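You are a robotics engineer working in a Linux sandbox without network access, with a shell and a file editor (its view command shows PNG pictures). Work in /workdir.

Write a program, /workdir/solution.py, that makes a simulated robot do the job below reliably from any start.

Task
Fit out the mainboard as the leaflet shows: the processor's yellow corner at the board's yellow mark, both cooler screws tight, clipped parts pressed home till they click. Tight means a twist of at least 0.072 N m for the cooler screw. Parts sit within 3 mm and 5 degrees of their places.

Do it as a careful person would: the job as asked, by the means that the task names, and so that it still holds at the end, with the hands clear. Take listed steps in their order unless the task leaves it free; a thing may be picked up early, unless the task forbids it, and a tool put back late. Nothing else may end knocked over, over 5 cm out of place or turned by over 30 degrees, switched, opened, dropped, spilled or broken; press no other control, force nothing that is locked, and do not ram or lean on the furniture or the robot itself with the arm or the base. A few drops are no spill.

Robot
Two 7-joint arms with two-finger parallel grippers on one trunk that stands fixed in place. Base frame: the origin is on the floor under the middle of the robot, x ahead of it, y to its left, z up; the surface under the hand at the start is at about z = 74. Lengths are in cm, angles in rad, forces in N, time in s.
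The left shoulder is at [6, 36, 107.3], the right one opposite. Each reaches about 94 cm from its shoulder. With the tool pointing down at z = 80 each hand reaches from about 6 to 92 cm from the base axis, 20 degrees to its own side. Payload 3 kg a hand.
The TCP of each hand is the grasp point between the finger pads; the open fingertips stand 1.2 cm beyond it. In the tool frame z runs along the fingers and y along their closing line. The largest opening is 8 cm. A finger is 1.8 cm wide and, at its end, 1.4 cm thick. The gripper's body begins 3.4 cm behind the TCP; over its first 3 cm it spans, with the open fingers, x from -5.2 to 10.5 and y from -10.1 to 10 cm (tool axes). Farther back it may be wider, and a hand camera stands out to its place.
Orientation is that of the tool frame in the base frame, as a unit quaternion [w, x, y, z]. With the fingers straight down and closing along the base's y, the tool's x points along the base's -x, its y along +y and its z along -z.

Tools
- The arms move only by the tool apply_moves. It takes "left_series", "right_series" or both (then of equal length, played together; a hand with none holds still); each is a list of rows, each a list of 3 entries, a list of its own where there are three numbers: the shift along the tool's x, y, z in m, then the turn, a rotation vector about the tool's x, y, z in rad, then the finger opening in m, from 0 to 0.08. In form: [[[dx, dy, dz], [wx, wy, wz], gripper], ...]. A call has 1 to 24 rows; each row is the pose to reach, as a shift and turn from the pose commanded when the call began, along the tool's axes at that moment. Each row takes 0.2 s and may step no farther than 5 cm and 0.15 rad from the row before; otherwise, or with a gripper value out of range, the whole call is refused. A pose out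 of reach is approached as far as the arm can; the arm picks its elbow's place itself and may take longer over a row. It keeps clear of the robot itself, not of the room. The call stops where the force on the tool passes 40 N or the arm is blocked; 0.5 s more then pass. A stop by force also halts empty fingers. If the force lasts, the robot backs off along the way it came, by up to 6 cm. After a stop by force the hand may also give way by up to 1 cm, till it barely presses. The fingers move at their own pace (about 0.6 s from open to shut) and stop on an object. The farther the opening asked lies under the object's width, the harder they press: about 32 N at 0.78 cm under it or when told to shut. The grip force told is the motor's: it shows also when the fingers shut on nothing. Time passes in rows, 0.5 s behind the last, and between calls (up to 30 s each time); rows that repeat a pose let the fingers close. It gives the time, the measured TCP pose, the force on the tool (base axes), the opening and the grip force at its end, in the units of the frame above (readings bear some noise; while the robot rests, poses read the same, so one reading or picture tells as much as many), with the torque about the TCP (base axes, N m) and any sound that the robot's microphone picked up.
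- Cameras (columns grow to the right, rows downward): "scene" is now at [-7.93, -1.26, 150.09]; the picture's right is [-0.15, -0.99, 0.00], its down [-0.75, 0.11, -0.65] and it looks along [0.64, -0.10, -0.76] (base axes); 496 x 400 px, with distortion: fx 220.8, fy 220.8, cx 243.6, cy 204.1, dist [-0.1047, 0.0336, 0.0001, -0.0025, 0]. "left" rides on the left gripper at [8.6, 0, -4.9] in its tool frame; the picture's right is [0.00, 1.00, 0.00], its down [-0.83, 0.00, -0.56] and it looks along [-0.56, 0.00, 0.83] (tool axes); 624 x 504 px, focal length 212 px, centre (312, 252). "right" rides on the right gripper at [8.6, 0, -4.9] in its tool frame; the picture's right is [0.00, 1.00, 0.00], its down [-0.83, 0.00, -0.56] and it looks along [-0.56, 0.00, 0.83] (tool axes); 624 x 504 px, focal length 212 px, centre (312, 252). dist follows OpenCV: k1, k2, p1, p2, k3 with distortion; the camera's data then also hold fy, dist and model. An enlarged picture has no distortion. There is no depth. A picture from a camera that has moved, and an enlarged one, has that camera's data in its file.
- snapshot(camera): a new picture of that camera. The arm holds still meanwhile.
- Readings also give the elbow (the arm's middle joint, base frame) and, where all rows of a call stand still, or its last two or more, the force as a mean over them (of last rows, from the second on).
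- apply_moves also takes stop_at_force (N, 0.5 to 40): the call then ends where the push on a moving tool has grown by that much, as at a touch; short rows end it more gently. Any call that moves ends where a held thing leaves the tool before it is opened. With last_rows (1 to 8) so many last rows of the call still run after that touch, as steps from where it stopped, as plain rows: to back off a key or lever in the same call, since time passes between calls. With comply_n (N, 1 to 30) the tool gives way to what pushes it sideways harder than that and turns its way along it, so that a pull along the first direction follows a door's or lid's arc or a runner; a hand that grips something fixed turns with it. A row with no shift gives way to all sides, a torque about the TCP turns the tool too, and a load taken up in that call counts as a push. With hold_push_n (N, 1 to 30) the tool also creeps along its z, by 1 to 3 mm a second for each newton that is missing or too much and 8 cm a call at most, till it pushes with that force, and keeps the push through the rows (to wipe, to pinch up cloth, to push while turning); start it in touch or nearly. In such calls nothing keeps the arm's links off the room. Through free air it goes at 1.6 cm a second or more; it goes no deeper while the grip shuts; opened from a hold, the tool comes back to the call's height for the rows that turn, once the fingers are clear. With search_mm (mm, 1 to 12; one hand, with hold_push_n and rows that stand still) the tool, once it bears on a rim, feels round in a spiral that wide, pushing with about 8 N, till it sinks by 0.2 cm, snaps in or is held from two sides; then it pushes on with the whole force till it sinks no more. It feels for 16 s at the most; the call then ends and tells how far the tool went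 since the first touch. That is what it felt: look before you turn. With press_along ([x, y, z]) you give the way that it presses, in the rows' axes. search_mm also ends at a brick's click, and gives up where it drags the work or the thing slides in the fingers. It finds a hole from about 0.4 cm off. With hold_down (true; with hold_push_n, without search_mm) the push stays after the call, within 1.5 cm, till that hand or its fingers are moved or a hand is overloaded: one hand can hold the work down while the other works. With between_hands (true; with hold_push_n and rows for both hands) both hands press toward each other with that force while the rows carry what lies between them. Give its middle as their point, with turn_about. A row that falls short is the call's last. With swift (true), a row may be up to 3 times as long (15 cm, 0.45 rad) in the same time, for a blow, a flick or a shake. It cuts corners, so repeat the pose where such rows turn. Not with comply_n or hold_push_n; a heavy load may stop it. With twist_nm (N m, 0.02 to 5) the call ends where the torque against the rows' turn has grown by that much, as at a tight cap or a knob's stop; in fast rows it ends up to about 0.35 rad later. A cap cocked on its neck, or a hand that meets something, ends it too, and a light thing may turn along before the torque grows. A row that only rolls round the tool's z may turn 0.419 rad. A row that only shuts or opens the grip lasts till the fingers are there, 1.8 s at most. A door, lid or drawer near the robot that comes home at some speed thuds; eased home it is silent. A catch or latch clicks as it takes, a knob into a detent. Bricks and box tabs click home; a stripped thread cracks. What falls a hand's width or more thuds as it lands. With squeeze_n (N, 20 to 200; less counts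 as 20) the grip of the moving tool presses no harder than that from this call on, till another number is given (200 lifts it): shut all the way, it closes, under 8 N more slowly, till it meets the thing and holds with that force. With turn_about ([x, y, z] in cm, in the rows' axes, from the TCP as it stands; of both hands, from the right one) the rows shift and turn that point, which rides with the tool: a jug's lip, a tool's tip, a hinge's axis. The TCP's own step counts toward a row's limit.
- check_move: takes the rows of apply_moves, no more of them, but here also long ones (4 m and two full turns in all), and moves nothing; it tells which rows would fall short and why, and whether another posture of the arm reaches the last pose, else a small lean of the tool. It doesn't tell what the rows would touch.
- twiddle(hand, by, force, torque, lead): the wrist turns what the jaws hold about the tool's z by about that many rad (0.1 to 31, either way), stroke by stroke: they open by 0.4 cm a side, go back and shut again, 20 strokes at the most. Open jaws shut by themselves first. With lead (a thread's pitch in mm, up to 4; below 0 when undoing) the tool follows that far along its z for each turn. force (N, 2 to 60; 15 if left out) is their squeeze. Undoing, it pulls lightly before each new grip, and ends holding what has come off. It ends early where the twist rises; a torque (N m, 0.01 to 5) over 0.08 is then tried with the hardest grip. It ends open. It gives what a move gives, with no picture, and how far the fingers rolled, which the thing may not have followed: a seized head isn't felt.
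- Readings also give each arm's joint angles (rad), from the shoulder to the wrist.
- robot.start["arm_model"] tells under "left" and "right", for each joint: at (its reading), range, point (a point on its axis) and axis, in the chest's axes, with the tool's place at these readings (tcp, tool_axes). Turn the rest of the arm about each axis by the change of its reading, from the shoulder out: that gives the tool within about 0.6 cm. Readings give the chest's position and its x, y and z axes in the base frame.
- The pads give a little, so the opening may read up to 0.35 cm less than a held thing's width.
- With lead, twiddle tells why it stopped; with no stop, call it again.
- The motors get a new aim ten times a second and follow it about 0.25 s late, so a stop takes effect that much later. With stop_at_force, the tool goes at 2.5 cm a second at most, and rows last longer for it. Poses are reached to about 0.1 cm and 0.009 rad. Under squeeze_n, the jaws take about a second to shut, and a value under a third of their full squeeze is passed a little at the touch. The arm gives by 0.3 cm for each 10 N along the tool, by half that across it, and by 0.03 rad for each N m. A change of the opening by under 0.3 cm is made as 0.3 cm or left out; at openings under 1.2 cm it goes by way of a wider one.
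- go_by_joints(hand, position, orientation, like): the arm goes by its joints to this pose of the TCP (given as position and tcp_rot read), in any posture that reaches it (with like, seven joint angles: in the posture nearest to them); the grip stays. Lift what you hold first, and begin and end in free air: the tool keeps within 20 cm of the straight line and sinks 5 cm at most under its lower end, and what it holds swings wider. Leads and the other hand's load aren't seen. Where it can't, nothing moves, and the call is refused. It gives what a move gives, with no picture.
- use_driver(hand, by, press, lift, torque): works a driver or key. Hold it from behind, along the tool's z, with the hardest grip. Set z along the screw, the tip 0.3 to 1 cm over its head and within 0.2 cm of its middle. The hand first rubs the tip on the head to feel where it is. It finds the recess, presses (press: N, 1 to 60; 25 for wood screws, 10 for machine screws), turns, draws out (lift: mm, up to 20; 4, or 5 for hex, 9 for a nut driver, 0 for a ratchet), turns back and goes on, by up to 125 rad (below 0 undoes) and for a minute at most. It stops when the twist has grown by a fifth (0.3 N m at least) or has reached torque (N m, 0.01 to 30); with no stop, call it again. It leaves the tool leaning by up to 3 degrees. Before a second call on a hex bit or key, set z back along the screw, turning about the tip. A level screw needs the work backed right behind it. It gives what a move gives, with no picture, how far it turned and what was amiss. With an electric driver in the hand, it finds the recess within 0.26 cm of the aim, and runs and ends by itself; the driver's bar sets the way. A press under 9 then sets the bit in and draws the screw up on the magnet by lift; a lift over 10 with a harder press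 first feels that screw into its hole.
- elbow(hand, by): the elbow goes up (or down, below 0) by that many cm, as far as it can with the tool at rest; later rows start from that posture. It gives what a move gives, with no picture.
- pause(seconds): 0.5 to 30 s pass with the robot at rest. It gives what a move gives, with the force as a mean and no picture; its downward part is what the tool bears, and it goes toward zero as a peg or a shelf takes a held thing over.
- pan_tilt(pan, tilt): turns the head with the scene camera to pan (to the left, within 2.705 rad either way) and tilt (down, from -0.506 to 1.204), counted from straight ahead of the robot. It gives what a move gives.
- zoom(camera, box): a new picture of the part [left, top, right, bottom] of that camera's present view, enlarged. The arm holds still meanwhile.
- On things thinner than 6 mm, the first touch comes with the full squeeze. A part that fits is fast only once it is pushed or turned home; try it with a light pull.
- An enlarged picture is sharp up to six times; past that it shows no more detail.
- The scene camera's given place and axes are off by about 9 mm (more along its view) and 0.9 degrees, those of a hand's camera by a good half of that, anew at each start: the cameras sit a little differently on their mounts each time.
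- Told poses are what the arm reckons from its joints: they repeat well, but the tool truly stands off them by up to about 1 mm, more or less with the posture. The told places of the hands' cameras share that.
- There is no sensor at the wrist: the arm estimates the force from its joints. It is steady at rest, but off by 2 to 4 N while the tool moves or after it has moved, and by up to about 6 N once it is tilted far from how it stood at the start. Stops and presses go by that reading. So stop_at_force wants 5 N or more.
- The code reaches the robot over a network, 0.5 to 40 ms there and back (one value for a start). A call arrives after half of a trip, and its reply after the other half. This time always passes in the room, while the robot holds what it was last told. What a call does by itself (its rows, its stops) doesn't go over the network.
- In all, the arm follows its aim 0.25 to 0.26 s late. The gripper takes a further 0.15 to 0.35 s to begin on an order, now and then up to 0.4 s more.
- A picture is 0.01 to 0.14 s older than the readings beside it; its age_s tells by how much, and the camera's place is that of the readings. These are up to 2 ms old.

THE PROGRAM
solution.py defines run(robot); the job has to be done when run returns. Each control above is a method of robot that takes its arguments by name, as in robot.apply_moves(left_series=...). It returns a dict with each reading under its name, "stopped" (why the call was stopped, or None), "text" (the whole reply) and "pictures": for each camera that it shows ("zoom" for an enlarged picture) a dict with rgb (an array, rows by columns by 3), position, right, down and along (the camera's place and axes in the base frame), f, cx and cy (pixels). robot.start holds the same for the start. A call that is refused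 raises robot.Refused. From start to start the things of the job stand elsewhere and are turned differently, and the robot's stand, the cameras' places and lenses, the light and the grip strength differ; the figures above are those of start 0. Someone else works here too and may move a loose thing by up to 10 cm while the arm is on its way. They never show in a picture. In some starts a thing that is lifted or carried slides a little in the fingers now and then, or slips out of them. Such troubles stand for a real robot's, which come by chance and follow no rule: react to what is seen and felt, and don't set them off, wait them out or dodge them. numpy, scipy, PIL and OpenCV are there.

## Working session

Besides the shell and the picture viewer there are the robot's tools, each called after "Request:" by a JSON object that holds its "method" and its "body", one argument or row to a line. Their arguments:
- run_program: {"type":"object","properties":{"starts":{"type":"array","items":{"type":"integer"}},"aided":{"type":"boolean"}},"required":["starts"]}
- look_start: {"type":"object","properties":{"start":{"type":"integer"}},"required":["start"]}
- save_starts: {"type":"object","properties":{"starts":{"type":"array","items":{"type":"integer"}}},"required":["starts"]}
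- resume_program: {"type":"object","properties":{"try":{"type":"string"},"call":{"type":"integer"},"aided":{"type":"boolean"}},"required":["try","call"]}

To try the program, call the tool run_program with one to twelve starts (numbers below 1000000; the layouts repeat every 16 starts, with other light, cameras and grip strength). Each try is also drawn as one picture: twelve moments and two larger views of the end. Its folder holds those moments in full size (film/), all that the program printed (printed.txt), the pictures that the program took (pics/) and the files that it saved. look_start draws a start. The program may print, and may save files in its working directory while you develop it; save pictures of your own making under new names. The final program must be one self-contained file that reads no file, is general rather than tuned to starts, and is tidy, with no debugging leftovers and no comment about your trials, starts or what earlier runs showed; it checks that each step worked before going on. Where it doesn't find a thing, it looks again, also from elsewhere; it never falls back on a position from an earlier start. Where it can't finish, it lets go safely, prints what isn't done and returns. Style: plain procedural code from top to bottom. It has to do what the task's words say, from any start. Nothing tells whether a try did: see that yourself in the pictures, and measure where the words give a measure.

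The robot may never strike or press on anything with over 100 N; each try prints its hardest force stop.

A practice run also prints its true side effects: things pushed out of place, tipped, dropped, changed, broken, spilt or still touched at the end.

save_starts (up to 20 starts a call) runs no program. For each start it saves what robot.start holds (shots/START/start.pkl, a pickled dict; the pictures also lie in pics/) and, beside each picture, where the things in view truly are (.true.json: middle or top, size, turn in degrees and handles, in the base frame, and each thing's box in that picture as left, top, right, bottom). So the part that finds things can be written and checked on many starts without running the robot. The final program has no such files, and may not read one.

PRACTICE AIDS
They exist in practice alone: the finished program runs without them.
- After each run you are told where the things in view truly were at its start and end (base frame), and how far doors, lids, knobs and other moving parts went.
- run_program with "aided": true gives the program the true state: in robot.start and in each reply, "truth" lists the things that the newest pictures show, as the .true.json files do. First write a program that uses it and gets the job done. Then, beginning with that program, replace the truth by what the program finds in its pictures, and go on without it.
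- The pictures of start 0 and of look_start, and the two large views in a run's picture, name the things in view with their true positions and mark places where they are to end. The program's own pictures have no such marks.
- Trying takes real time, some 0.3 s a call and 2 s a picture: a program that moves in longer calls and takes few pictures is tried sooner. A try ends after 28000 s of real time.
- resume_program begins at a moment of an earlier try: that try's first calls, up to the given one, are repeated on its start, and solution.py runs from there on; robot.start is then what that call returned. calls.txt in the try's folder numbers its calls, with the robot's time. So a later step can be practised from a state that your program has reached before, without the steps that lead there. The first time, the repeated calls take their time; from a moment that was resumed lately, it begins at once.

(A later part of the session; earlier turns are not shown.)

```bash
cd /workdir && cat src/a_base.py && sed -n 1,225p src/b_models.py
```

```text
"""Fits out the mainboard: processor, frame, heat sinks, cooler, screws, fan, memory and cards.

Lengths are in cm and poses are 4 x 4 matrices in the base frame. Every thing has a model made of
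coloured boxes, which is matched to the hand cameras' pictures and is used to keep the hands clear.
"""
from itertools import chain
from types import SimpleNamespace

import cv2
import numpy as np
from scipy.optimize import least_squares
from scipy.spatial import cKDTree
from scipy.spatial.transform import Rotation

HANDS = ("left", "right")
TABLE = 74.0
S = SimpleNamespace()  # all that is known about the robot and the things


class Trouble(Exception):
    """A step did not work."""


class NoWay(Trouble):
    """A hand cannot get somewhere."""


# ---------------------------------------------------------------- poses

def shift(x=0.0, y=0.0, z=0.0):
    pose = np.eye(4)
    pose[:3, 3] = x, y, z
    return pose


def spin(vector):
    pose = np.eye(4)
    pose[:3, :3] = cv2.Rodrigues(np.array(vector, float))[0]
    return pose


def turn(axis, degrees):
    return spin(np.eye(3)["xyz".index(axis)] * np.radians(degrees))


def flat(x, y, z, yaw):
    return shift(x, y, z) @ turn("z", yaw)


def nudge(six):
    """The pose of a shift and a rotation vector."""
    return shift(*six[:3]) @ spin(six[3:6])


def inverse(pose):
    return np.linalg.inv(pose)


def apply(pose, points):
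    return np.asarray(points, float) @ pose[:3, :3].T + pose[:3, 3]


def rotation_vector(pose):
    return Rotation.from_matrix(pose[..., :3, :3]).as_rotvec()


def six_of(pose):
    """The pose's shift and rotation vector."""
    return np.append(pose[:3, 3], rotation_vector(pose))


def apart(a, b):
    """The distance and the angle in degrees between two poses."""
    step = inverse(a) @ b
    return np.linalg.norm(step[:3, 3]), np.degrees(np.linalg.norm(rotation_vector(step)))


def heading(pose):
    return np.degrees(np.arctan2(pose[1, 0], pose[0, 0]))


def unit(vectors):
    return vectors / (np.linalg.norm(vectors, axis=-1, keepdims=True) + 1e-12)


def raised(pose, height):
    return shift(z=height) @ pose


DOWN = turn("y", 180)  # fingers down, camera on the robot's side
CORNERS = np.array([(x, y, z) for x in (-1, 1) for y in (-1, 1) for z in (-1, 1)])


# ---------------------------------------------------------------- the things

FIN = 0.06  # half the thickness of a cooling fin


def box(colour, x, y, z, corner=0.0):
    """An upright box with rounded corners; a single number stands for the range -x to x."""
    low, high = np.transpose([r if isinstance(r, tuple) else (-r, r) for r in (x, y, z)])
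    return [(colour, (low + high) / 2, (high - low) / 2, corner)]


def rod(colour, radius, bottom, top):
    return box(colour, radius, radius, (bottom, top), radius)


def spot(colour, radius, z):
    """A hole or a round patch in a top face."""
    return rod(colour, radius, z, z + 0.002)


def at(boxes, xs, ys):
    return [(colour, middle + [x, y, 0], half, corner) for x in np.atleast_1d(xs) for y in np.atleast_1d(ys)
            for colour, middle, half, corner in boxes]


def finned(colour, half_x, half_y, count, fins, top, holes):
    """A heat sink: a plate with two holes and a row of fins that run along y."""
    return (box(colour, half_x, half_y, (0, 0.3), 0.2) + at(spot(None, 0.18, 0.3), *holes)
            + at(box(colour, FIN, fins[1], (0.3, top)), np.linspace(-1, 1, count) * (fins[0] - FIN), 0))


def slot(x, y, half_x, half_y):
    return at(box("white", half_x, half_y, (0, 0.7)), x, y)


SHAPES = {
    "board": (
        box("dark", 12.6, 11.1, (-1.6, -1.1)) + box("dark", 11.5, 10, (-0.16, 0))
        + at(box("dark", 2.27, 2.27, (0, 0.3)) + box("gold", 1.7, 1.7, (0.3, 0.302)), -1.4, 4)
        + slot((6.6, 9), 2.8, 0.36, 6.925) + slot(-3.2, -4.4, 4.525, 0.36) + slot(-6.35, -8.8, 1.375, 0.36)
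        + at(box(None, 0.7, 0.85, (0, 1.4)), -10.9, (7.6, 2.8, -1.8))
        + at(box(None, 0.7, 0.85, (0, 2.5)), -10.9, (5.2, 0.4))
        + at(box("dark", 0.48, 2.6, (0, 1.25)), 10.8, 2.4) + at(box("dark", 1.3, 0.3, (0, 0.65)), 2, -9.3)
        + at(rod(None, 0.3, 0, 0.7), -6.9, (7.5, 6.6, 2.1, 1.2)) + at(rod(None, 0.3, 0, 0.7), (3.2, 4.1), 8.8)
        + at(rod(None, 0.3, 0, 0.7), (-2, -1.1, -0.2), -9.3) + at(rod(None, 0.92, 0, 0.35), 2.8, -7.6)
        + at(rod(None, 0.5, 0, 0.96), (-6.1, 3.3), 4)
        + at(rod(None, 0.15, 0, 1.9), 2.3, 5.2) + at(rod(None, 0.15, 0, 1.9), -5.1, 2.8)
        + at(rod(None, 0.15, 0, 0.85), -8.6, (1.7, 7.1)) + at(rod(None, 0.15, 0, 0.85), (-4.2, 1.4), 8.8)
        + at(rod(None, 0.15, 0, 0.85), (-7, -0.2), -1.4) + at(rod(None, 0.15, 0, 0.85), (6.3, 9.7), -6.8)),
    "processor": box("green", 1.875, 1.875, (0, 0.12)) + box(None, 1.575, 1.575, (0.12, 0.44)),
    "frame": (at(box("red", 2.89, 0.262, (0, 0.7)), 0, (-2.628, 2.628))
              + at(box("red", 0.262, 2.89, (0, 0.7)), (-2.628, 2.628), 0)),
    "low sink": finned("green", 3.3, 0.8, 14, (2.4, 0.8), 1.5, ((-2.8, 2.8), 0)),
    "tall sink": finned("blue", 1.1, 3.2, 6, (1.1, 2.3), 2.2, (0, (-2.7, 2.7))),
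    "drive sink": finned("gold", 3.9, 1.1, 17, (3, 1.1), 1.0, ((-3.4, 3.4), 0)),
    "chipset sink": finned("purple", 2.2, 1.8, 7, (1.3, 1.8), 1.2, ((-1.7, 1.7), 0)),
    "cooler": (
        box(None, 1.7, 1.7, (0, 0.28)) + box("grey", 5.4, 1.7, (0.28, 0.58), 0.2)
        + box("grey", 2.9, 2.9, (0.58, 0.93))
        + at(box("busy", FIN, 2.9, (0.93, 3)), np.linspace(-2.84, 2.84, 19), 0)
        + at(rod(None, 0.15, 3, 3.6), (-2.5, 2.5), (-2.5, 2.5)) + at(spot(None, 0.27, 0.58), (-4.7, 4.7), 0)
        + at(spot(None, 0.18, 0.58), 3.7, 1.2) + at(spot(None, 0.18, 0.58), -3.7, -1.2)),
    "fan": (box(None, 3, 3, (0, 1.5), 0.3) + box("white", 3, 3, (1.5, 1.502), 0.3) + spot("brown", 2.82, 1.502)
            + spot(None, 1.05, 1.504) + at(spot(None, 0.18, 1.502), (-2.5, 2.5), (-2.5, 2.5))),
    "screw": rod("busy", 0.16, 0, 0.1) + rod("busy", 0.225, 0.1, 1) + rod("busy", 0.45, 1, 1.33)
             + rod("busy", 0.36, 1.33, 1.4),
    "memory": (box("gold", 0.07, 6.665, (0, 0.55)) + box("teal", 0.33, 6.55, (0.55, 3.33))
               + box(None, 0.29, (-5.85, 4.5), (3.33, 3.42)) + box("orange", 0.35, (4.5, 6.5), (2, 3.5))),
    "network card": (
        box("gold", 1.11, 0.08, (0, 0.56)) + box("green", (-2.54, 4.5), 0.08, (0.56, 5))
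        + box(None, (-2.66, -2.54), (-1.3, 0.1), (0.46, 6)) + box("dark", (0.5, 3.07), (-0.68, -0.08), (1.6, 4.2))
        + box(None, (-2.45, -0.64), (-0.68, -0.08), (2.35, 3.97))),
    "video card": (
        box("gold", 4.26, 0.08, (0, 0.54)) + box("dark", (-5.71, 9.29), 0.08, (0.54, 6.33))
        + box("red", (-5.45, 9), (-1.93, -0.08), (0.82, 6.1))
        + box(None, (-5.83, -5.71), (-2.05, 0.08), (0.2, 6.75))),
    "rest": box("orange", 2.8, 2.8, (0, 0.4)) + box(None, 1.3, 1.3, (0.4, 1.5)),
    "block": box("orange", 4, 1.8, (0, 1.4), 0.2) + at(spot(None, 0.245, 1.4), (-1.8, 1.8), 0),
    "holder": (
        box("white", 8.77, 11.75, (0, 0.58))
        + at(box("white", 0.6, 0.23, (0.58, 2.8)), (-4, 4), (6.35, 9))
        + at(box("white", 0.5, 0.9, (0.58, 1.4)), (-4, 4), 7.5)
        + at(box("white", 0.6, 0.23, (0.58, 2.8)), (-2.4, 2), (-0.35, 1.05))
        + at(box("white", 0.65, 0.23, (0.58, 2.2)), (-5.4, 3.4), (-11.02, -9.78, -6.62, -5.38))),
    "leaflet": box("paper", (0, 0.3), 21, (0, 30)),
    "stand": (box("wood", 9.5, 3.5, (0, 6.9), 0.4) + at(spot(None, 0.45, 6.9), 4.2, 0)
              + at(rod("blue", 1.35, 9.5, 19.4), -4.2, 0)),
    "driver": (rod(None, 0.08, 0, 0.7) + rod(None, 0.3, 0.7, 9.3) + rod("dark", 1.4, 9.3, 11.5)
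               + box("red", 0.4, (-3.05, 0), (9.8, 10.55)) + box("orange", 2.1, 2.1, (11.5, 21.7), 0.6)
               + at(box("dark", 0.015, 1.28, (12.57, 18.97)), (-2.1, 2.1), 0)),
}

# The gold dots that are printed on the board, in tenths of a mm.
DOTS = np.array([pair.split(",") + [0] for pair in """
@DOTS@
    """.split()], float) / 100


def within(points, boxes):
    """Which points lie in one of the boxes."""
    _, middles, halves, corners = map(np.array, zip(*boxes))
    beyond = np.abs(points[:, None] - middles) - halves
    sideways = np.linalg.norm(np.maximum(beyond[..., :2] + corners[:, None], 0), axis=-1)
    return ((sideways <= corners) & (beyond[..., 2] < 0)).any(1)


def spaced(half, step):
    count = max(1, round(2 * half / step))
    return ((np.arange(count) + 0.5) / count * 2 - 1) * half


def samples_of(middle, half, corner, step):
    """Points on a box's edges, as (point, normal, other normal, rounded), and on its faces, with normals."""
    rim, edges, faces, up = [], [], [], np.eye(3)[2]
    for quarter in range(4):
        sign = np.array([(1, 1), (-1, 1), (-1, -1), (1, -1)][quarter] + (0,))
        out, onward = turn("z", 90 * quarter)[:3, :2].T
        straight = half @ np.abs(onward) - corner
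        rim += [(out * half + onward * s, out) for s in spaced(straight, step) if straight > 1e-6]
        pivot = sign * (half - corner)
        if corner:
            normals = [out * np.cos(a) + onward * np.sin(a) for a in np.linspace(0, np.pi / 2, 7)]
            rim += [(pivot + corner * unit(a + b), unit(a + b)) for a, b in zip(normals, normals[1:])]
            uprights = [(pivot + corner * unit(a + b), a, b, True) for a, b in zip(normals, normals[1:])]
        else:
            uprights = [(pivot, out, onward, False)]
        edges += [(p + z * up, a, b, rounded) for p, a, b, rounded in uprights
                  for z in spaced(half[2], step) if half[2] > 0.07]
    for side in (up, -up) if half[2] > 0.01 else (up,):
        edges += [(p + side * half, side, normal, False) for p, normal in rim]
        faces += [(np.array([x, y, side[2] * half[2]]), side) for x in spaced(half[0], step)
                  for y in spaced(half[1], step)
                  if np.hypot(*np.maximum(np.abs([x, y]) - half[:2] + corner, 0)) <= corner]
    faces += [(p + z * up, normal) for p, normal in rim for z in spaced(half[2], step) if half[2] > 0.01]
    return [(middle + p, *rest) for p, *rest in edges], [(middle + p, normal) for p, normal in faces]


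def build_model(boxes):
    """The outer edges, coloured faces and solid boxes of a shape."""
    solids = [b for b in boxes if b[2][2] > 0.01]
    low = np.min([middle - half for _, middle, half, _ in solids], 0)
    high = np.max([middle + half for _, middle, half, _ in solids], 0)
    radius = np.linalg.norm(high - low) / 2
    edges, faces, random = [], [], np.random.default_rng(0)
    outer_fin = max(middle[0] * (abs(half[0] - FIN) < 1e-6) for _, middle, half, _ in boxes)
    for colour, middle, half, corner in boxes:
        on_edges, on_faces = samples_of(middle, half, corner, max(0.06, radius / 30))
        inner_fin = abs(half[0] - FIN) < 1e-6 and abs(middle[0]) < outer_fin - 0.01  # easily taken for the next one
        edges += [(*edge, half[2] > 0.01) for edge in on_edges if not inner_fin or random.random() < 0.15]
        faces += [(p, normal, COLOURS.index(colour)) for p, normal in on_faces if colour]
    point, one, other, rounded, solid = map(np.array, zip(*edges))
    buried = within(point + 0.01 * unit(one + other), solids)
    for a, b in ((one, other), (other, one)):
        buried |= within(point + 0.01 * (a - b), solids) & solid & ~rounded
    model = SimpleNamespace(middle=(low + high) / 2, half=(high - low) / 2, radius=radius)
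    model.edge, model.one, model.other, model.rounded = (a[~buried] for a in (point, one, other, rounded))
    model.tangent = unit(np.cross(model.one, model.other))
    point, normal, colour = map(np.array, zip(*faces))
    bare = ~within(point + 0.001 * normal, boxes)
    model.face, model.normal, model.colour = point[bare], normal[bare], colour[bare]
    model.boxes = (np.array([shift(*b[1]) for b in solids]), np.array([b[2] for b in solids]))
    model.cores = (model.boxes[0], np.array([b[2] - 0.3 * b[3] * np.array([1, 1, 0]) for b in solids]))
    add_sketch(model)
    return model


def add_sketch(model):
    """Adds a few of the model's points, and from which of the SIGHTS each one can be seen."""
    random = np.random.default_rng(0)
    edges = random.permutation(len(model.edge))[:1500]
    faces = random.permutation(len(model.face))[:1000]
    eyes = model.middle + SIGHTS * (15 + 2 * model.radius)
    edges_seen = np.array([visible_edges(model, eye, model.cores, edges) for eye in eyes])
    faces_seen = np.array([visible_faces(model, eye, model.cores, faces) for eye in eyes])
    model.sketch = [(edges[np.argsort(~e, kind="stable")[:min(e.sum(), 160)]],
                     faces[np.argsort(~f, kind="stable")[:min(f.sum(), 100)]])
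                    for e, f in zip(edges_seen, faces_seen)]


def covered(points, eye, boxes):
    """Which points are hidden from the eye by one of the boxes, given as poses and half sizes."""
    poses, halves = boxes
    hidden = np.zeros(len(points), bool)
    for pose, half in zip(poses, halves):
        start = (points - pose[:3, 3]) @ pose[:3, :3]
        way = (eye - pose[:3, 3]) @ pose[:3, :3] - start + 1e-9
        a, b = (-half - start) / way, (half - start) / way
        enter, leave = np.minimum(a, b).max(1), np.maximum(a, b).min(1)
        hidden |= (enter < leave) & (leave > 0) & (enter < 1)
    return hidden


def visible_edges(model, eye, boxes, chosen=slice(None)):
    point, one, other = model.edge[chosen], model.one[chosen], model.other[chosen]
    a, b = ((eye - point) * one).sum(1) > 0, ((eye - point) * other).sum(1) > 0
    seen = np.where(model.rounded[chosen], a != b, a | b)
    seen[seen] = ~covered((point + 0.015 * (one + other))[seen], eye, boxes)
    return seen


def visible_faces(model, eye, boxes, chosen=slice(None)):
    point, normal = model.face[chosen], model.normal[chosen]
    facing = (unit(eye - point) * normal).sum(1)
    seen = facing > np.random.default_rng(0).random(len(point))  # slanted faces count less
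    seen[seen] = ~covered((point + 0.01 * normal)[seen], eye, boxes)
    return seen


def sphere_points(count):
    z = spaced(1, 2 / count)
    angle = np.arange(count) * np.pi * (3 - np.sqrt(5))
    return np.column_stack([np.sqrt(1 - z * z) * np.cos(angle), np.sqrt(1 - z * z) * np.sin(angle), z])


SIGHTS = sphere_points(120)
HUES = dict(red=2, orange=20, brown=25, wood=35, gold=43, green=128, teal=173, blue=-137, purple=-94)
COLOURS = list(HUES) + ["dark", "white", "paper", "grey", "busy"]


def model_of(name):
    kind = name.rstrip(" 12")
    if kind not in S.models:
        S.models[kind] = build_model(SHAPES[kind])
    return S.models[kind]
```

```bash
cd /workdir && ls runs | tail -30; cat dev/s.sh; cat dev/e18.py; cat dev/hooks.py; cat dev/v.py; cat dev/pv.py
```

```text
044_start263
044_start264
045_start272
045_start274
045_start275
045_start277
045_start279
045_start281
045_start283
045_start286
046_start272
047_start293
047_start297
047_start298
047_start299
047_start300
047_start301
047_start302
047_start303
048_start304
048_start305
048_start306
048_start307
048_start308
048_start310
048_start311
048_start312
049_start307
049_start310
049_start311
#!/bin/bash
# s.sh run from to [width] : the essentials only
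awk -F: -v a=$2 -v b=$3 '$1+0>=a && $1+0<=b' /workdir/runs/$1*/debug.txt | grep -E "DROP|TRUE moved|inspect|pick |hover|reach in|shut|in hand|Trying|handover|taker|put down|lowered|moved|searched|seated|plan" | grep -v "yellow" | sed 's/ first .*//; s/ [lr] f\[.*//; s/network card/N/; s/video card/V/; s/memory stick/M/; s/memory /M/; s/Trying again/!!/' | sed -E 's/([0-9]\.[0-9]{2})[0-9]+/\1/g' | cut -c1-${4:-140}

MAX_TROUBLES=30
_ts0=trouble_seen
def trouble_seen(t):
    checkpoint('trouble');_ts0(t)

# ---- dev hooks
import pickle as _pk, time as _tm, os as _os, glob as _gl, traceback as _tb
np.set_printoptions(precision=3, suppress=True, linewidth=170)
LOG = []
S.calls = 0
def dump(name='log.pkl'): _pk.dump(LOG, open(name, 'wb'))
def show(p): return '(%.2f %.2f %.2f y%.1f t%.1f)'%(*p[:3,3],heading(p),np.degrees(np.arccos(max(-1,min(1,p[2,2])))))
def six(p): return '[%.2f %.2f %.2f | %.1f %.1f %.1f]'%(*p[:3,3],*np.degrees(rotation_vector(p)))
def _plain(v): return SimpleNamespace(**{**vars(v),'maps':[],'rgb':cv2.imencode('.jpg',v.rgb,[1,96])[1],'open':cv2.imencode('.png',v.open)[1]})
def keep(tag,v,**kw):
    LOG.append(dict(tag=tag,view=_plain(v),mount=dict(S.mount),balance=dict(S.balance),things=dict(S.things),held=dict(S.held),call=S.calls,table_edge=getattr(S,"table_edge",30),truth=getattr(S,"truth",None),**kw));return v
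def checkpoint(tag):
    d={k:v for k,v in vars(S).items() if k not in ('robot','models','reading')}
    d['before']=[]
    _pk.dump((tag,S.reading['time_s'],S.reading['left_position'],S.reading['right_position'],d),open('state_%s_%d.pkl'%(tag.replace(' ','_'),S.calls),'wb'));print('CHECKPOINT',tag,S.calls,S.reading['time_s'],'cpu %.0f'%_tm.process_time(),'MB',__import__('resource').getrusage(0).ru_maxrss//1024)
def restore(robot,path):
    tag,t,l,r,d=_pk.load(open(_gl.glob('/workdir/runs/'+path)[0],'rb'))
    S.sounds,S.seats,S.lost,S.tight,S.tried,S.doubt,S.in_stand='',{},{},[],[],False,IN_STAND
    vars(S).update(d);S.robot=robot;S.reading=robot.start;S.models={}
    print('RESTORED',tag,t,robot.start['time_s'],l,robot.start['left_position'])
say=print
_dbg=open('debug.txt','w')
def print(*a,**k): say('%d:'%S.calls,*a,file=_dbg,flush=True)
def brief(r,args):
    h=[x for x in HANDS if x+'_series' in args or args.get('hand')==x]
    return ' '.join('%s f%s tq%s w%.2f g%.0f'%(x[0],r[x+'_force'],r[x+'_wrist_torque'],r[x+'_grip_width'],r[x+'_gripper_force']) for x in h).replace(', ',',')+' | '+'|'.join(l.replace('the force on the tool changed by as much as was asked; the commanded pose now lies on the row\'s line, as far along as the tool got','FORCE') for l in r['text'].split('\n') if not l.startswith(('left_','right_','chest','head pan','time_s','left joints','right joints')))
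class Enough(Exception): pass
S.troubles=0;MAX_TROUBLES=10
def trouble_seen(t):
    say(S.calls,t);S.troubles+=1
    if S.troubles>=MAX_TROUBLES: raise Enough
def guarded(f):
    def run(robot):
        try: f(robot)
        except Enough: say('enough')
        except Exception: say(S.calls,_tb.format_exc()[-500:]);print(_tb.format_exc())
        finally: dump()
    return run
run=guarded(run)
_TN={'board':'bare mainboard','processor':'processor','frame':'socket frame','cooler':'processor cooler','tall sink':'tall regulator heat sink','low sink':'low regulator heat sink','chipset sink':'chipset heat sink','drive sink':'drive heat sink','screw':'cooler screw','fan':'cooler fan','memory':'memory stick','video card':'video card','network card':'network card'}
_seen={};_call0=call
def call(name,**a):
    r=_call0(name,**a)
    T=r.get('truth')
    if T and name=='zoom':
        T=[t for t in (T['things'] if isinstance(T,dict) else T) if 'centre' in t and 'yaw' in t]
        S.truth=T
        for h in HANDS:
            if S.held[h]:
                n,g=S.held[h];k=n.rstrip(' 12');p=tool(h)@g;m=apply(p,model_of(n).middle)
                c=[t for t in T if t['name']==_TN.get(k) or (k=='driver' and 'electric' in t['name'] and 'stand' not in t['name'])]
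                if c:
                    t=min(c,key=lambda t:np.linalg.norm(t['centre']-m))
                    print('TRUE held',n,'off(tool)',(tool(h)[:3,:3].T@(t['centre']-m)).round(2),'in tool',apply(inverse(tool(h)),t['centre']).round(2),'yaw',t['yaw'],'tilt',t['tilt'],'belief',show(p))
        hn=[_TN.get(x[0].rstrip(' 12')) for x in S.held.values() if x]
        for t in T:
            if t['name'] in hn: continue
            old=_seen.setdefault(t['name'],[]);c=np.array([*t['centre'],t['yaw']/10,t['tilt']/10])
            if old and min(abs(c-o).max() for o in old)>0.35 and (len(old)>1 or t['name'] not in('cooler screw','memory stick')): print('TRUE moved',t['name'],t['centre'],t['yaw'],t['tilt'],'first',old[0])
            if not old or min(abs(c-o).max() for o in old)>0.35: old.append(c)
    return r
exec(open('/workdir/dev/off.py').read())
# usage: v.py "run:tags|call ranges;run:..." [cols] [scale] [raw]
ims=[];labels=[]
for spec in sys.argv[1].split(';'):
    run,sel=(spec.split(':')+[''])[:2];L=load(run+'*')
    if sel and sel[0].isdigit():
        R=[tuple(map(int,(r.split('-')*2)[:2])) for r in sel.split(',')];L=[l for l in L if any(a<=l['call']<=b for a,b in R)]
    elif sel: L=[l for l in L if l['tag'] in sel.split(',')]
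    for l in L:
        S.mount=l['mount'];v=l['view']
        it=[(l.get('name',l['tag']),l['pose'])] if l.get('pose') is not None else []
        it+=l.get('more',[])
        ims.append(draw(v,it,r=1) if len(sys.argv)<5 else v.rgb);labels.append('%d %s'%(l['call'],l['tag']))
mont(ims,int(sys.argv[2]) if len(sys.argv)>2 else 4,sc=float(sys.argv[3]) if len(sys.argv)>3 else .5,labels=labels)
# pv.py run from to cols scale : montage of the saved pictures by picture number
import sys,glob,cv2,numpy as np,json,os
run,a,b=sys.argv[1],int(sys.argv[2]),int(sys.argv[3]);cols=int(sys.argv[4]);sc=float(sys.argv[5])
fs=sorted(((int(os.path.basename(f).split('_')[0]),f) for f in glob.glob(f'/workdir/runs/{run}*/pics/*zoom.png')))
ims=[]
for n,f in fs:
    if a<=n<=b:
        im=cv2.resize(cv2.imread(f),(int(624*sc),int(504*sc)),interpolation=cv2.INTER_AREA);im=(255*(im/255.)**.75).astype(np.uint8);cv2.putText(im,str(n),(4,16),0,.5,(0,255,255),2);ims.append(im)
ims+=[ims[0]*0]*(-len(ims)%cols)
cv2.imwrite('/tmp/a.png',np.vstack([np.hstack(ims[i:i+cols]) for i in range(0,len(ims),cols)]));print(len(ims),fs[-1][0])
```

```bash
cd /workdir && for s in 307 310 311; do echo == $s; n=$(grep -n "pick video" runs/049_start$s/debug.txt | head -1 | cut -d: -f1); tail -n +$n runs/049_start$s/debug.txt | grep -E "TRUE|pick |in hand|Trying|handover|taker|lowered|searched|seated|over |eased" | sed 's/ [lr] f\[/ f[/; s/tq\[[^]]*\]//; s/video card/V/; s/network card/N/; s/in tool.*yaw/yaw/' | cut -c1-150 | head -70; done
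```

```text
== 307
747: pick V right [7.40 0.26 3.44 | -89.6 -9.4 9.4] 6.59
754: hover V [0.04 0.03 0.03 | -0.0 0.0 0.0] 0.88 2.0
765: TRUE held V off(tool) [ 0.23  0.08 -0.16] yaw -36.0 tilt 88 belief (67.75 -31.08 79.72 y-37.0 t88.0)
765: in hand V [0.00 0.09 -0.00 | -0.2 0.1 -0.6] 0.87 5.58
765: handover (57.90 24.19 83.89 y-138.3 t63.6) [0.30 -0.97 5.56 | 37.4 -0.0 -176.1] 2.1
774: TRUE held V off(tool) [ 0.12 -0.13 -0.04] yaw -137.0 tilt 64 belief (57.83 24.14 83.90 y-138.3 t63.4)
774: in hand V [0.01 0.04 -0.01 | -0.1 -0.2 -0.2] 0.91 5.58
777: TRUE held V off(tool) [ 0.1  -0.16 -0.05] yaw -137.0 tilt 64 belief (57.86 24.16 83.90 y-137.9 t63.6)
777: taker sees [-0.06 0.03 -0.05 | 0.1 0.0 -0.2] 0.67
786: TRUE held V off(tool) [ 0.02 -0.   -0.1 ] yaw -138.0 tilt 64 belief (57.86 24.20 83.89 y-138.1 t63.5)
786: in hand V [0.15 0.01 0.22 | 0.2 -0.1 -0.2] 0.86 2.11
795: TRUE held V off(tool) [-0.1  -0.06 -0.3 ] yaw 0.0 tilt 0 belief (48.77 -18.89 78.09 y0.7 t0.1)
795: CHECKPOINT over V 795 1151.0 cpu 78 MB 362
796: TRUE held V off(tool) [-0.1  -0.06 -0.3 ] yaw 0.0 tilt 0 belief (48.77 -18.89 78.09 y0.7 t0.1)
796: in hand V [0.01 -0.00 0.01 | -0.1 -0.0 0.3] 0.92 2.11
798: over [-0.03 -0.03 1.11 | 0.0 0.1 -0.1]
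799: lowered [-0.04 -0.01 0.37 | 0.0 0.2 -0.2]
811: eased f[2.0,-3.2,-2.1]  w2.11 g40 | 
813: Trying again: the V has to be pressed home in its middle
820: TRUE moved V [50.2, -20.5, 79.1] 1.0 12 first [ 66.9 -34.7  75.4  -3.7   8.8]
823: pick V left [3.78 -0.93 5.87 | 0.0 -3.5 0.0] 2.8099999999999996
833: hover V [-0.03 0.08 -0.02 | 0.0 -0.0 -0.1] 0.68 2.5
840: TRUE held V off(tool) [-0.04  0.05 -0.14] yaw 1.0 tilt 14 belief (48.22 -18.81 79.41 y1.3 t14.0)
840: in hand V [0.00 0.03 0.42 | 0.0 -0.1 0.0] 0.69 2.11
843: TRUE held V off(tool) [-0.06  0.08 -0.6 ] yaw 0.0 tilt 1 belief (48.75 -18.90 78.12 y0.4 t0.2)
843: CHECKPOINT over V 843 1220.5 cpu 82 MB 362
844: TRUE held V off(tool) [-0.06  0.08 -0.6 ] yaw 0.0 tilt 1 belief (48.75 -18.90 78.12 y0.4 t0.2)
844: in hand V [-0.00 0.00 0.01 | 0.0 -0.0 -0.0] 0.76 2.11
846: over [0.02 0.05 1.11 | 0.0 -0.2 -0.1]
847: lowered [0.04 0.05 -0.12 | 0.0 -0.2 -0.1]
855: eased f[2.0,-3.7,-0.2]  w2.11 g40 | 
855: seated [-0.04 -0.02 -0.50 | -0.2 -0.2 -0.1]
== 310
694: pick V right [7.40 0.26 3.44 | -89.6 -9.4 9.4] 6.59
699: hover V [0.04 0.01 -0.03 | 0.0 -0.2 0.0] 0.95 2.0
706: TRUE held V off(tool) [ 0.07  0.03 -0.07] yaw -19.0 tilt 96 belief (56.21 -44.91 80.52 y-19.9 t95.2)
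706: in hand V [0.00 0.08 -0.01 | -0.4 -0.1 -0.4] 0.89 5.59
706: handover (67.90 12.17 83.91 y-138.2 t63.7) [0.30 -0.97 5.56 | 0.0 -24.0 0.0] 2.1
714: TRUE held V off(tool) [ 0.04  0.06 -0.09] yaw -137.0 tilt 64 belief (67.80 12.19 83.92 y-137.9 t63.8)
714: in hand V [0.02 0.02 -0.01 | -0.1 -0.2 -0.1] 0.9 5.59
717: TRUE held V off(tool) [ 0.02  0.06 -0.08] yaw -137.0 tilt 64 belief (67.82 12.20 83.94 y-137.5 t63.9)
717: taker sees [0.03 0.03 0.00 | -0.1 -0.6 0.1] 0.74
726: TRUE held V off(tool) [0.04 0.06 0.04] yaw -137.0 tilt 64 belief (67.83 12.17 83.82 y-138.2 t63.5)
726: in hand V [-0.15 0.01 0.03 | 0.3 0.5 0.0] 0.83 2.11
734: TRUE held V off(tool) [0.15 0.03 0.03] yaw -94.0 tilt 0 belief (47.06 -6.76 78.11 y-94.2 t0.2)
734: CHECKPOINT over V 734 1074.4 cpu 77 MB 362
735: TRUE held V off(tool) [0.15 0.03 0.03] yaw -94.0 tilt 0 belief (47.06 -6.76 78.11 y-94.2 t0.2)
735: in hand V [-0.00 0.02 0.01 | -0.1 0.1 0.3] 0.89 2.11
741: over [-0.01 -0.02 1.16 | -0.0 0.1 0.1]
742: lowered [0.02 -0.02 0.63 | -0.0 0.1 0.1]
743: lowered [0.06 -0.03 0.62 | -0.0 0.1 0.1]
746: TRUE held V off(tool) [ 0.18 -0.05 -0.  ] yaw -94.0 tilt 0 belief (47.05 -6.81 77.40 y-93.9 t0.1)
747: TRUE held V off(tool) [ 0.18 -0.05 -0.  ] yaw -94.0 tilt 0 belief (47.05 -6.81 77.40 y-93.9 t0.1)
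747: in hand V [0.00 -0.00 0.00 | -0.0 0.3 0.0] 0.86 2.11
749: over [-0.04 0.04 1.10 | 0.1 -0.0 0.1]
750: lowered [0.03 0.00 0.63 | 0.2 -0.1 0.1]
751: lowered [-0.02 0.01 0.64 | 0.2 -0.1 0.1]
752: searched [0.29 0.07 0.41 | -0.9 -0.2 0.1] f[-0.3,-0.5,1.3]  w2.11 g36 | the left tool went since the first touch: [0.1, -0.22, -0.18]|stopped in 
758: eased f[-0.3,0.5,0.6]  w2.11 g36 | 
758: seated [0.23 0.04 0.19 | -0.2 -0.4 -0.4]
== 311
733: pick V right [7.40 0.10 3.44 | -90.0 -0.0 0.0] 6.59
737: hover V [-0.03 0.01 -0.03 | 0.0 0.0 0.0] 0.91 2.0
748: TRUE held V off(tool) [ 0.07  0.13 -0.13] yaw 53.0 tilt 93 belief (57.06 -33.94 80.05 y52.7 t92.4)
748: in hand V [0.01 0.12 0.00 | -0.2 0.0 -0.5] 0.83 5.58
748: handover (44.24 18.72 81.68 y150.1 t48.5) [0.30 -0.97 5.30 | 0.0 -0.0 0.0] 2.1
758: TRUE held V off(tool) [0.06 0.02 0.04] yaw 150.0 tilt 49 belief (44.21 18.75 81.75 y150.2 t48.6)
758: in hand V [0.02 0.03 -0.01 | -0.1 0.0 0.0] 0.92 5.58
761: TRUE held V off(tool) [ 0.02 -0.01  0.05] yaw 150.0 tilt 49 belief (44.22 18.70 81.75 y150.2 t48.7)
761: taker sees [-0.04 0.08 -0.02 | -0.0 -0.1 0.9] 0.57
770: TRUE held V off(tool) [ 0.15 -0.02  0.06] yaw 150.0 tilt 49 belief (44.12 18.72 81.74 y149.5 t48.8)
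770: in hand V [0.12 0.01 -0.11 | -0.7 -0.0 -0.2] 0.67 2.1
787: TRUE held V off(tool) [ 0.03 -0.08  0.15] yaw 177.0 tilt 1 belief (45.55 -8.16 78.17 y176.8 t0.1)
787: CHECKPOINT over V 787 1145.0 cpu 85 MB 374
788: TRUE held V off(tool) [ 0.03 -0.08  0.15] yaw 177.0 tilt 1 belief (45.55 -8.16 78.17 y176.8 t0.1)
788: in hand V [0.05 0.01 0.03 | 0.3 -0.4 0.3] 0.77 2.1
796: over [0.02 -0.03 1.06 | -0.1 0.2 -0.2]
797: lowered [-0.05 0.03 0.42 | 0.1 0.0 -0.2]
804: eased f[1.7,-1.8,-4.2]  w2.10 g45 | 
804: seated [-0.04 -0.00 0.22 | 0.4 -0.2 -0.2]
```

```bash
cd /workdir && sed -n 1,140p src/g_plan.py
```

```text
# ---------------------------------------------------------------- planning

def from_above(cost, yaw, span, x, y, tips, top):
    """Grasps (cost, pose, width) with the fingertips at the height tips, upright and leaning."""
    result = []
    for lean in np.radians([0, -12, 12, -24, 24, -36, 36, -48, 48]):
        depth = top - tips
        corner = (1.2 * np.sin(lean) - 0.9 * np.cos(lean) * np.sign(lean)) * max(1 - depth / 1.8, 0)
        corner *= min(1, 0.9 * abs(np.tan(lean)) / depth)  # a shallow grasp is made with the pad's lower corner
        pose = shift(-corner, 0, tips + 1.2 * np.cos(lean) + 0.9 * abs(np.sin(lean))) @ spin([0, -lean, 0]) @ DOWN
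        result.append((cost + 8 * lean ** 2 + abs(lean), flat(x, y, 0, yaw) @ pose, span))
    return result


def seen_from(frame, grasps):
    return [(cost, frame @ pose, span) for cost, pose, span in grasps]


def holds_from(grasps, rolls=(0,), play=0.8):
    """The grasps, either way round, with the tool's pose and the fingers' width both shut and open.

    To a thin thing, the open fingers may come rolled about its x by some degrees; shutting them turns it square.
    """
    table = [(cost + abs(roll) / 9, pose @ turn("z", flip), span, span - 0.4, span + play + abs(roll) / 18,
              shift(*pose[:3, 3]) @ turn("x", roll) @ shift(*-pose[:3, 3]) @ pose @ turn("z", flip), roll == 0)
             for cost, pose, span in grasps for flip in (0, 180) for roll in rolls if span < 3 or not roll]
    return SimpleNamespace(**dict(zip(("cost", "grasp", "span", "least", "opening", "reach", "square"),
                                      map(np.array, zip(*table)))))


def hold_of(holds, k):
    return SimpleNamespace(**{key: values[k] for key, values in vars(holds).items()})


def part(seat, ways, entry, home, grasps, clips=True, **options):
    """A part: its seat on the board, in how many ways it fits there, how far above the seat it may first
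    meet something, under which height it has found its way in, and how it can be held."""
    return SimpleNamespace(seats=np.array([flat(*seat, 360 * k / ways) for k in range(ways)]), entry=entry,
                           home=home, clips=clips, holds=holds_from(grasps, **options))


SCREW_LYING = inverse(POSTURES["screw"][0]) @ shift(z=TABLE)
SCREW_GRASPS = (
    [(abs(lean) / 15 + 0.3 * abs(x), shift(z=1.17) @ turn("y", lean) @ shift(x, 0, 0.95) @ DOWN, 0.9)
     for lean in (0, -10, 10, -20, 20) for x in (0, -0.45, 0.45) if x * lean <= 0]
    + [(0, SCREW_LYING @ shift(-0.22, 0, 1.28) @ DOWN, 0.45)]
    + seen_from(SCREW_LYING, from_above(1, 0, 0.9, 1.13, 0, 0.08, 0.8)))
VIDEO_GRASPS = (
    [grasp for x in (0.3, -1.3) for grasp in from_above(abs(x), 0, 2.1, x, -0.975, 4.1, 6.33)]
    + [grasp for x, bottom in ((7.4, 0.54), (-3.1, 0)) for grasp in seen_from(
        turn("x", -90), from_above(0, 0, 6.33 - bottom, x, -(6.33 + bottom) / 2, -1.1, 0.9))]
    + seen_from(turn("x", 90), from_above(0, 0, 5.5, 7.4, 3.5, 0.4, 1.93)))
MEMORY_GRASPS = [grasp for y in (0, -2.5, 2.5) for grasp in from_above(abs(y), 90, 0.62, 0, y, 1.9, 3.45)]
NETWORK_GRASPS = [grasp for x in (0.3, -1.3, 1.8) for grasp in from_above(abs(x - 0.3), 0, 0.76, x, -0.3, 3.2, 5)]
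PARTS = {  # in the leaflet's order
    "processor": part((-1.4, 4, 0.3), 1, 0.3, 0.13, from_above(0, 0, 3.15, 0, 0, 0.2, 0.44)
                      + from_above(0.3, 90, 3.15, 0, 0, 0.2, 0.44), clips=False, play=0.4),
    "frame": part((-1.4, 4, 0), 4, 0.75, 0.18, from_above(0, 0, 5.78, 0, 0, 0.2, 0.7)
                  + from_above(0, 90, 5.78, 0, 0, 0.2, 0.7), clips=False),
    "low sink": part((-1.4, 8.8, 0.14), 2, 0.75, 0.4, from_above(0, 0, 1.6, 0, 0, 0.75, 1.5)
                     + from_above(3, 90, 4.8, 0, 0, 0.8, 1.5)),
    "tall sink": part((-8.6, 4.4, 0.14), 2, 0.75, 0.4, from_above(0, 0, 4.6, 0, 0, 1.0, 2.2)
                      + from_above(1, 90, 2.2, 0, 0, 0.7, 2.2)),
    "drive sink": part((-3.6, -1.4, 0.14), 2, 0.75, 0.4, from_above(0, 0, 2.2, 0, 0, 0.64, 1)
                       + from_above(3, 90, 6, 0, 0, 0.45, 1)),
    "chipset sink": part((8, -6.8, 0.14), 2, 0.75, 0.4, from_above(0, 0, 3.6, 0, 0, 0.25, 1.2)
                         + from_above(0.5, 0, 3.6, 0, 0, 0.66, 1.2) + from_above(3, 90, 2.6, 0, 0, 0.45, 1.2)),
    "cooler": part((-1.4, 4, 0.74), 2, 0.95, 0.25, from_above(0, 0, 5.8, 0, 0, 1.3, 3)
                   + from_above(2, 90, 5.8, 0, 0, 1.4, 3), clips=False),
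    "screw 1": part((3.3, 4, 0.82), 48, 0.55, 0.25, SCREW_GRASPS, clips=False),
    "screw 2": part((-6.1, 4, 0.82), 48, 0.55, 0.25, SCREW_GRASPS, clips=False),
    "fan": part((-1.4, 4, 3.74), 4, 0.6, 0.35, from_above(0, 0, 6, 0, 0, 0.25, 1.5)
                + from_above(0, 90, 6, 0, 0, 0.25, 1.5)),
    "memory 1": part((6.6, 2.8, 0.19), 1, 0.6, 0.37, MEMORY_GRASPS),
    "memory 2": part((9, 2.8, 0.19), 1, 0.6, 0.37, MEMORY_GRASPS),
    "network card": part((-6.35, -8.8, 0.15), 1, 0.6, 0.37, NETWORK_GRASPS),
    "video card": part((-3.2, -4.4, 0.15), 1, 0.8, 0.55, VIDEO_GRASPS, rolls=(0, -11, 11, -20, 20, -28, 28)),
}
DRIVER_HOLDS = holds_from(from_above(0, 90, 4.2, 0, 0, 18.2, 21.7) + from_above(1, 0, 4.2, 0, 0, 18.2, 21.7), play=1.6)


def pinched(points, pose, spare):
    """The range in the tool's y of the points that lie between the pads, taken as larger by spare."""
    x, y, z = apply(inverse(pose), points).T
    y = y[(np.abs(x) < 0.9 + spare) & (np.abs(z - 0.3) < 0.9 + spare)]
    return np.array([y.min(), y.max()]) if len(y) else np.zeros(2)


def makeshift_holds(name, play=0.8, askew=False):
    """Holds for a thing that has fallen anyhow: from above, closing along one of its own axes.

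    Askew, they close in any direction, and the thing may turn in the fingers as they shut.
    """
    model, vertical, grasps = model_of(name), S.things[name][2, :3], []
    ways, skin = np.eye(3)[np.abs(vertical) < 0.55], np.vstack([model.face, model.edge])
    if name == "network card":  # its chips leave no room for a fingertip
        skin = np.vstack([skin, skin[(np.abs(skin[:, 1]) < 0.1) & (skin[:, 2] > 0.56)] - [0, 0.6, 0]])
    for across in [(turn("z", yaw) @ S.things[name])[0, :3] for yaw in range(0, 180, 15)] if askew else ways:
        frame, up = np.eye(4), unit(vertical - across * (vertical @ across))
        frame[:3, :3] = np.column_stack([np.cross(across, up), across, up])
        frame[:3, 3] = model.middle
        points = apply(inverse(frame), skin)
        step = min(model.radius / 3, 1.1)
        count = int((points[:, 0].max() + 0.5) / step)
        for x in step * np.arange(-count, count + 1):
            top = points[np.abs(points[:, 0] - x) < 0.9, 2].max(initial=-np.inf)
            for tips in {max(points[:, 2].min() + 0.1, top - depth) for depth in (0.32, 0.5, 1, 1.7)[not askew:]}:
                for cost, pose, _ in from_above(abs(x) / 3, 0, 0, x, 0, tips, top) if top > tips + 0.2 else []:
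                    inner, outer = pinched(points, pose, -0.1), pinched(points, pose, 0.1)
                    if 0.3 < np.ptp(inner) and np.ptp(outer) < 7.2 and (askew or np.ptp(outer) < np.ptp(inner) + 0.1):
                        span = outer if askew else inner
                        grasps.append((cost + 0.6 / (top - tips), frame @ pose @ shift(y=span.mean()), np.ptp(span)))
    if not grasps:
        raise NoWay(f"the {name} offers no hold")
    holds = holds_from(grasps, play=play)
    holds.least *= not askew
    return holds


def hand_gaps(poses, openings, others, floor=TABLE):
    """The least gap to the others of the hand at each pose with each opening, and on its way in."""
    least = np.zeros(len(poses))
    for opening in np.unique(openings):
        these = openings == opening
        least[these] = np.minimum(*(gaps(poses[these] @ shift(z=-back), hand_boxes(opening), others, floor)
                                    for back in (0, 1.5)))
    return least


def strain(hand, poses, openings, others, rise=3.5, slack=0.0):
    """How awkward each pose is for the hand, which also has to rise from it; infinite where it cannot.

    With slack, the hand may seem to overlap the others by that much.
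    """
    costs = np.full(len(poses), np.inf)
    gap = hand_gaps(poses, openings, others) + slack
    fine = np.flatnonzero(gap > 0.03)
    if len(fine):
        angles, room = postures(hand, poses[fine])
```

```bash
cd /workdir && grep -h "searched" runs/04*/debug.txt runs/038*/debug.txt | sed 's/tq\[[^]]*\]//' | cut -c1-330 | awk '{print}' | head -50
```

```text
1292: searched [0.09 -0.07 -0.02 | 0.1 0.2 -0.0] l f[3.1,0.7,1.5]  w5.94 g33 | the left tool went since the first touch: [-0.11, 0.03, -0.58]|stopped in row 4 (left hand): it sank and bears again, or is held from two sides; the commanded pose is now the measured one
792: searched [-0.09 0.04 -0.01 | -0.1 0.1 -0.0] r f[0.8,-1.1,1.3]  w5.91 g38 | the right tool went since the first touch: [-0.05, -0.22, -0.6]|stopped in row 4 (right hand): it sank and bears again, or is held from two sides; the commanded pose is now the measured one
1598: searched [0.10 0.04 0.01 | -0.0 -0.3 0.1] r f[-0.1,-0.3,2.0]  w5.93 g32 | the right tool went since the first touch: [-0.04, -0.05, -0.6]|stops so far: 1, the hardest at 40 N|stopped in row 4 (right hand): it sank and bears again, or is held from two sides; the commanded pose is now the measured one
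1719: searched [0.09 -0.01 -0.02 | -0.3 -0.0 -0.0] l f[-0.6,-1.0,1.8]  w5.93 g32 | the left tool went since the first touch: [-0.05, 0.04, -0.59]|stops so far: 1, the hardest at 40 N|stopped in row 4 (left hand): it sank and bears again, or is held from two sides; the commanded pose is now the measured one
1317: searched [0.06 -0.24 0.30 | 0.4 0.5 -0.5] l f[-0.5,-0.2,7.2]  w0.46 g42 | the left tool went since the first touch: [0.12, -0.2, -0.39]|stops so far: 1, the hardest at 109 N
639: searched [-0.03 -0.15 0.16 | 1.0 0.0 -0.1] l f[-0.6,2.0,2.5]  w5.94 g28 | the left tool went since the first touch: [-0.05, 0.12, -0.51]|stopped in row 4 (left hand): it sank and bears again, or is held from two sides; the commanded pose is now the measured one
1222: searched [0.03 0.24 0.28 | 2.2 0.7 -0.1] r f[-0.3,-0.9,2.1]  w0.62 g33 | the right tool went since the first touch: [-0.15, 0.03, -0.45]|stopped in row 4 (right hand): it sank and bears again, or is held from two sides; the commanded pose is now the measured one
901: searched [-0.00 -0.18 0.16 | 0.7 -0.1 -0.1] l f[-0.6,0.8,2.8]  w5.93 g32 | the left tool went since the first touch: [-0.05, 0.26, -0.61]|stopped in row 4 (left hand): it sank and bears again, or is held from two sides; the commanded pose is now the measured one
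1366: searched [-15.66 -0.08 6.76 | 5.0 -4.8 24.5] l f[0.6,2.7,-1.3]  w2.11 g39 | left hand out of reach, approached as far as the arm can: row 1, 2, 3, 4 (row 1: the arm would meet the robot's body; short by 0.0 cm and 0.0 rad)
1395: searched [-15.63 -0.07 6.69 | 5.1 -4.8 24.7] l f[0.3,3.0,-0.3]  w2.11 g39 | left hand out of reach, approached as far as the arm can: row 1, 2, 3, 4 (row 1: the arm would meet the robot's body; short by 0.0 cm and 0.0 rad)
1424: searched [-15.70 -0.04 6.55 | 5.2 -4.8 24.6] l f[1.0,2.9,-0.3]  w2.11 g39 | left hand out of reach, approached as far as the arm can: row 1, 2, 3, 4 (row 1: the arm would meet the robot's body; short by 0.0 cm and 0.0 rad)
1453: searched [-15.67 -0.04 6.55 | 5.3 -4.7 24.7] l f[1.1,2.8,-0.4]  w2.11 g39 | left hand out of reach, approached as far as the arm can: row 1, 2, 3, 4 (row 1: the arm would meet the robot's body; short by 0.0 cm and 0.0 rad)
1482: searched [-15.68 -0.02 6.56 | 5.5 -4.8 24.6] l f[0.8,2.5,-0.4]  w2.11 g39 | left hand out of reach, approached as far as the arm can: row 1, 2, 3, 4 (row 1: the arm would meet the robot's body; short by 0.0 cm and 0.0 rad)
1423: searched [-0.04 -0.10 0.09 | 0.6 -0.1 0.1] l f[2.7,-0.4,1.7]  w0.63 g30 | the left tool went since the first touch: [-0.16, 0.17, -0.35]|stopped in row 4 (left hand): it sank and bears again, or is held from two sides; the commanded pose is now the measured one
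2463: searched [-0.35 -0.24 1.29 | -0.1 0.1 -0.6] r f[-3.9,-1.8,8.0]  w2.11 g31 | the right tool went since the first touch: [-0.24, 0.41, -0.06]
2489: searched [0.20 0.37 1.68 | 1.0 0.7 -0.7] r f[1.8,1.6,6.2]  w2.11 g31 | the right tool went since the first touch: [0.16, -0.22, 0.03]|stops so far: 3, the hardest at 49 N
2511: searched [-0.19 0.28 1.18 | 0.2 0.4 -0.0] r f[2.0,3.3,6.5]  w2.11 g31 | the right tool went since the first touch: [0.23, -0.23, 0.05]|stops so far: 3, the hardest at 49 N
2541: searched [-0.04 0.37 1.51 | 0.8 0.6 0.9] r f[1.1,0.9,5.9]  w2.11 g31 | the right tool went since the first touch: [0.01, -0.24, 0.0]|stops so far: 5, the hardest at 49 N
2571: searched [-0.12 -0.41 1.45 | 0.4 0.4 -0.3] r f[-1.1,-3.5,7.2]  w2.11 g31 | the right tool went since the first touch: [-0.47, 0.1, -0.1]|stops so far: 8, the hardest at 49 N
2782: searched [-0.42 0.00 1.22 | -0.4 0.1 1.0] l f[-6.5,-0.8,7.0]  w2.11 g31 | the left tool went since the first touch: [0.16, 0.42, 0.01]|stops so far: 10, the hardest at 49 N
2812: searched [-0.02 -0.06 1.18 | 0.1 -0.3 2.1] l f[-6.2,-2.7,5.5]  w2.11 g32 | the left tool went since the first touch: [-0.05, 0.39, -0.13]|stops so far: 11, the hardest at 49 N
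2842: searched [-0.31 -0.34 0.96 | -0.4 -0.3 2.0] l f[-4.2,-6.1,7.2]  w2.11 g31 | the left tool went since the first touch: [-0.42, 0.2, -0.1]|stops so far: 12, the hardest at 49 N
2867: searched [-0.09 -0.32 1.34 | -0.1 0.1 0.5] l f[-2.9,-1.2,4.8]  w2.11 g31 | the left tool went since the first touch: [-0.38, 0.1, -0.08]|stops so far: 12, the hardest at 49 N
2897: searched [-0.25 -0.42 1.27 | 0.2 0.4 4.3] l f[-3.7,-3.3,5.7]  w2.11 g31 | the left tool went since the first touch: [-0.37, 0.26, -0.09]|stops so far: 14, the hardest at 49 N
3054: searched [-0.31 -0.28 0.98 | -0.3 -0.2 2.2] l f[-5.6,-3.9,8.0]  w2.11 g31 | the left tool went since the first touch: [-0.14, 0.35, -0.06]|stops so far: 16, the hardest at 49 N
3085: searched [0.76 -0.00 0.81 | 0.3 -0.3 0.7] l f[0.0,-0.2,5.8]  w2.11 g31 | the left tool went since the first touch: [-0.09, -0.42, -0.11]|stops so far: 17, the hardest at 49 N
3116: searched [-0.09 0.24 0.95 | -0.3 -0.0 3.7] l f[-0.8,1.2,2.9]  w2.11 g31 | the left tool went since the first touch: [0.37, 0.06, 0.02]|stops so far: 18, the hardest at 49 N
3147: searched [-0.11 -0.41 1.34 | -0.4 0.0 -0.0] l f[-3.8,-5.0,7.3]  w2.11 g32 | the left tool went since the first touch: [-0.39, 0.17, -0.06]|stops so far: 19, the hardest at 49 N
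3177: searched [0.23 -0.42 1.36 | 0.0 -0.3 1.9] l f[-0.1,-2.9,4.9]  w2.11 g31 | the left tool went since the first touch: [-0.45, -0.19, -0.1]|stops so far: 21, the hardest at 49 N
3324: searched [0.12 0.26 0.92 | 0.0 0.1 2.7] l f[0.4,1.5,2.2]  w2.11 g32 | the left tool went since the first touch: [0.27, -0.11, -0.1]|stops so far: 23, the hardest at 49 N
3351: searched [0.51 -0.24 0.86 | 1.6 -0.5 3.3] l f[11.7,-6.9,1.4]  w2.11 g31 | the left tool went since the first touch: [-0.35, -0.14, -0.21]|stops so far: 23, the hardest at 49 N
3382: searched [0.41 -0.08 0.84 | 2.4 -0.1 1.4] l f[5.9,-1.9,4.7]  w2.11 g32 | the left tool went since the first touch: [-0.24, -0.17, -0.2]|stops so far: 24, the hardest at 49 N
3413: searched [0.03 -0.54 0.57 | 1.0 4.0 0.5] l f[-2.5,-3.5,8.1]  w2.11 g31 | the left tool went since the first touch: [-0.7, -0.16, -0.38]|stops so far: 25, the hardest at 49 N
3440: searched [0.20 -0.49 0.68 | 0.3 -0.0 3.1] l f[1.4,-1.9,4.2]  w2.11 g31 | the left tool went since the first touch: [-0.41, -0.15, -0.07]|stops so far: 27, the hardest at 49 N
990: searched [-0.01 -0.54 0.47 | -1.4 0.1 -0.0] l f[-0.5,2.0,1.4]  w0.70 g31 | the left tool went since the first touch: [-0.5, 0.08, -0.18]|stops so far: 1, the hardest at 40 N|stopped in row 4 (left hand): it sank and bears again, or is held from two sides; the commanded pose is now the measured one
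1017: searched [0.03 -0.26 0.40 | 0.1 -0.2 -0.4] l f[-1.2,2.0,-0.4]  w0.70 g31 | the left tool went since the first touch: [-0.16, -0.05, -0.13]|stops so far: 1, the hardest at 40 N|stopped in row 4 (left hand): it sank and bears again, or is held from two sides; the commanded pose is now the measured one
1043: searched [-0.10 -0.26 0.39 | -0.1 -0.8 -0.1] l f[-1.3,1.3,-0.1]  w0.70 g31 | the left tool went since the first touch: [-0.36, 0.1, -0.02]|stops so far: 1, the hardest at 40 N|stopped in row 4 (left hand): it sank and bears again, or is held from two sides; the commanded pose is now the measured one
1068: searched [-0.05 -0.29 0.38 | 0.1 -0.4 -0.2] l f[-0.2,-0.6,-0.1]  w0.70 g31 | the left tool went since the first touch: [-0.09, 0.04, -0.01]|stops so far: 1, the hardest at 40 N|stopped in row 4 (left hand): it sank and bears again, or is held from two sides; the commanded pose is now the measured one
403: searched [0.05 -0.17 0.18 | 0.2 1.3 -0.0] l f[1.5,0.1,0.6]  w0.61 g41 | the left tool went since the first touch: [-0.14, 0.08, 0.0]|stopped in row 4 (left hand): it sank and bears again, or is held from two sides; the commanded pose is now the measured one
752: searched [0.29 0.07 0.41 | -0.9 -0.2 0.1] l f[-0.3,-0.5,1.3]  w2.11 g36 | the left tool went since the first touch: [0.1, -0.22, -0.18]|stopped in row 4 (left hand): it sank and bears again, or is held from two sides; the commanded pose is now the measured one
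737: searched [0.01 -0.31 -0.19 | 1.1 0.3 -0.6] l f[0.0,0.4,0.5]  w5.89 g31 | the left tool went since the first touch: [0.04, -0.37, -0.52]|stopped in row 4 (left hand): it sank and bears again, or is held from two sides; the commanded pose is now the measured one
```

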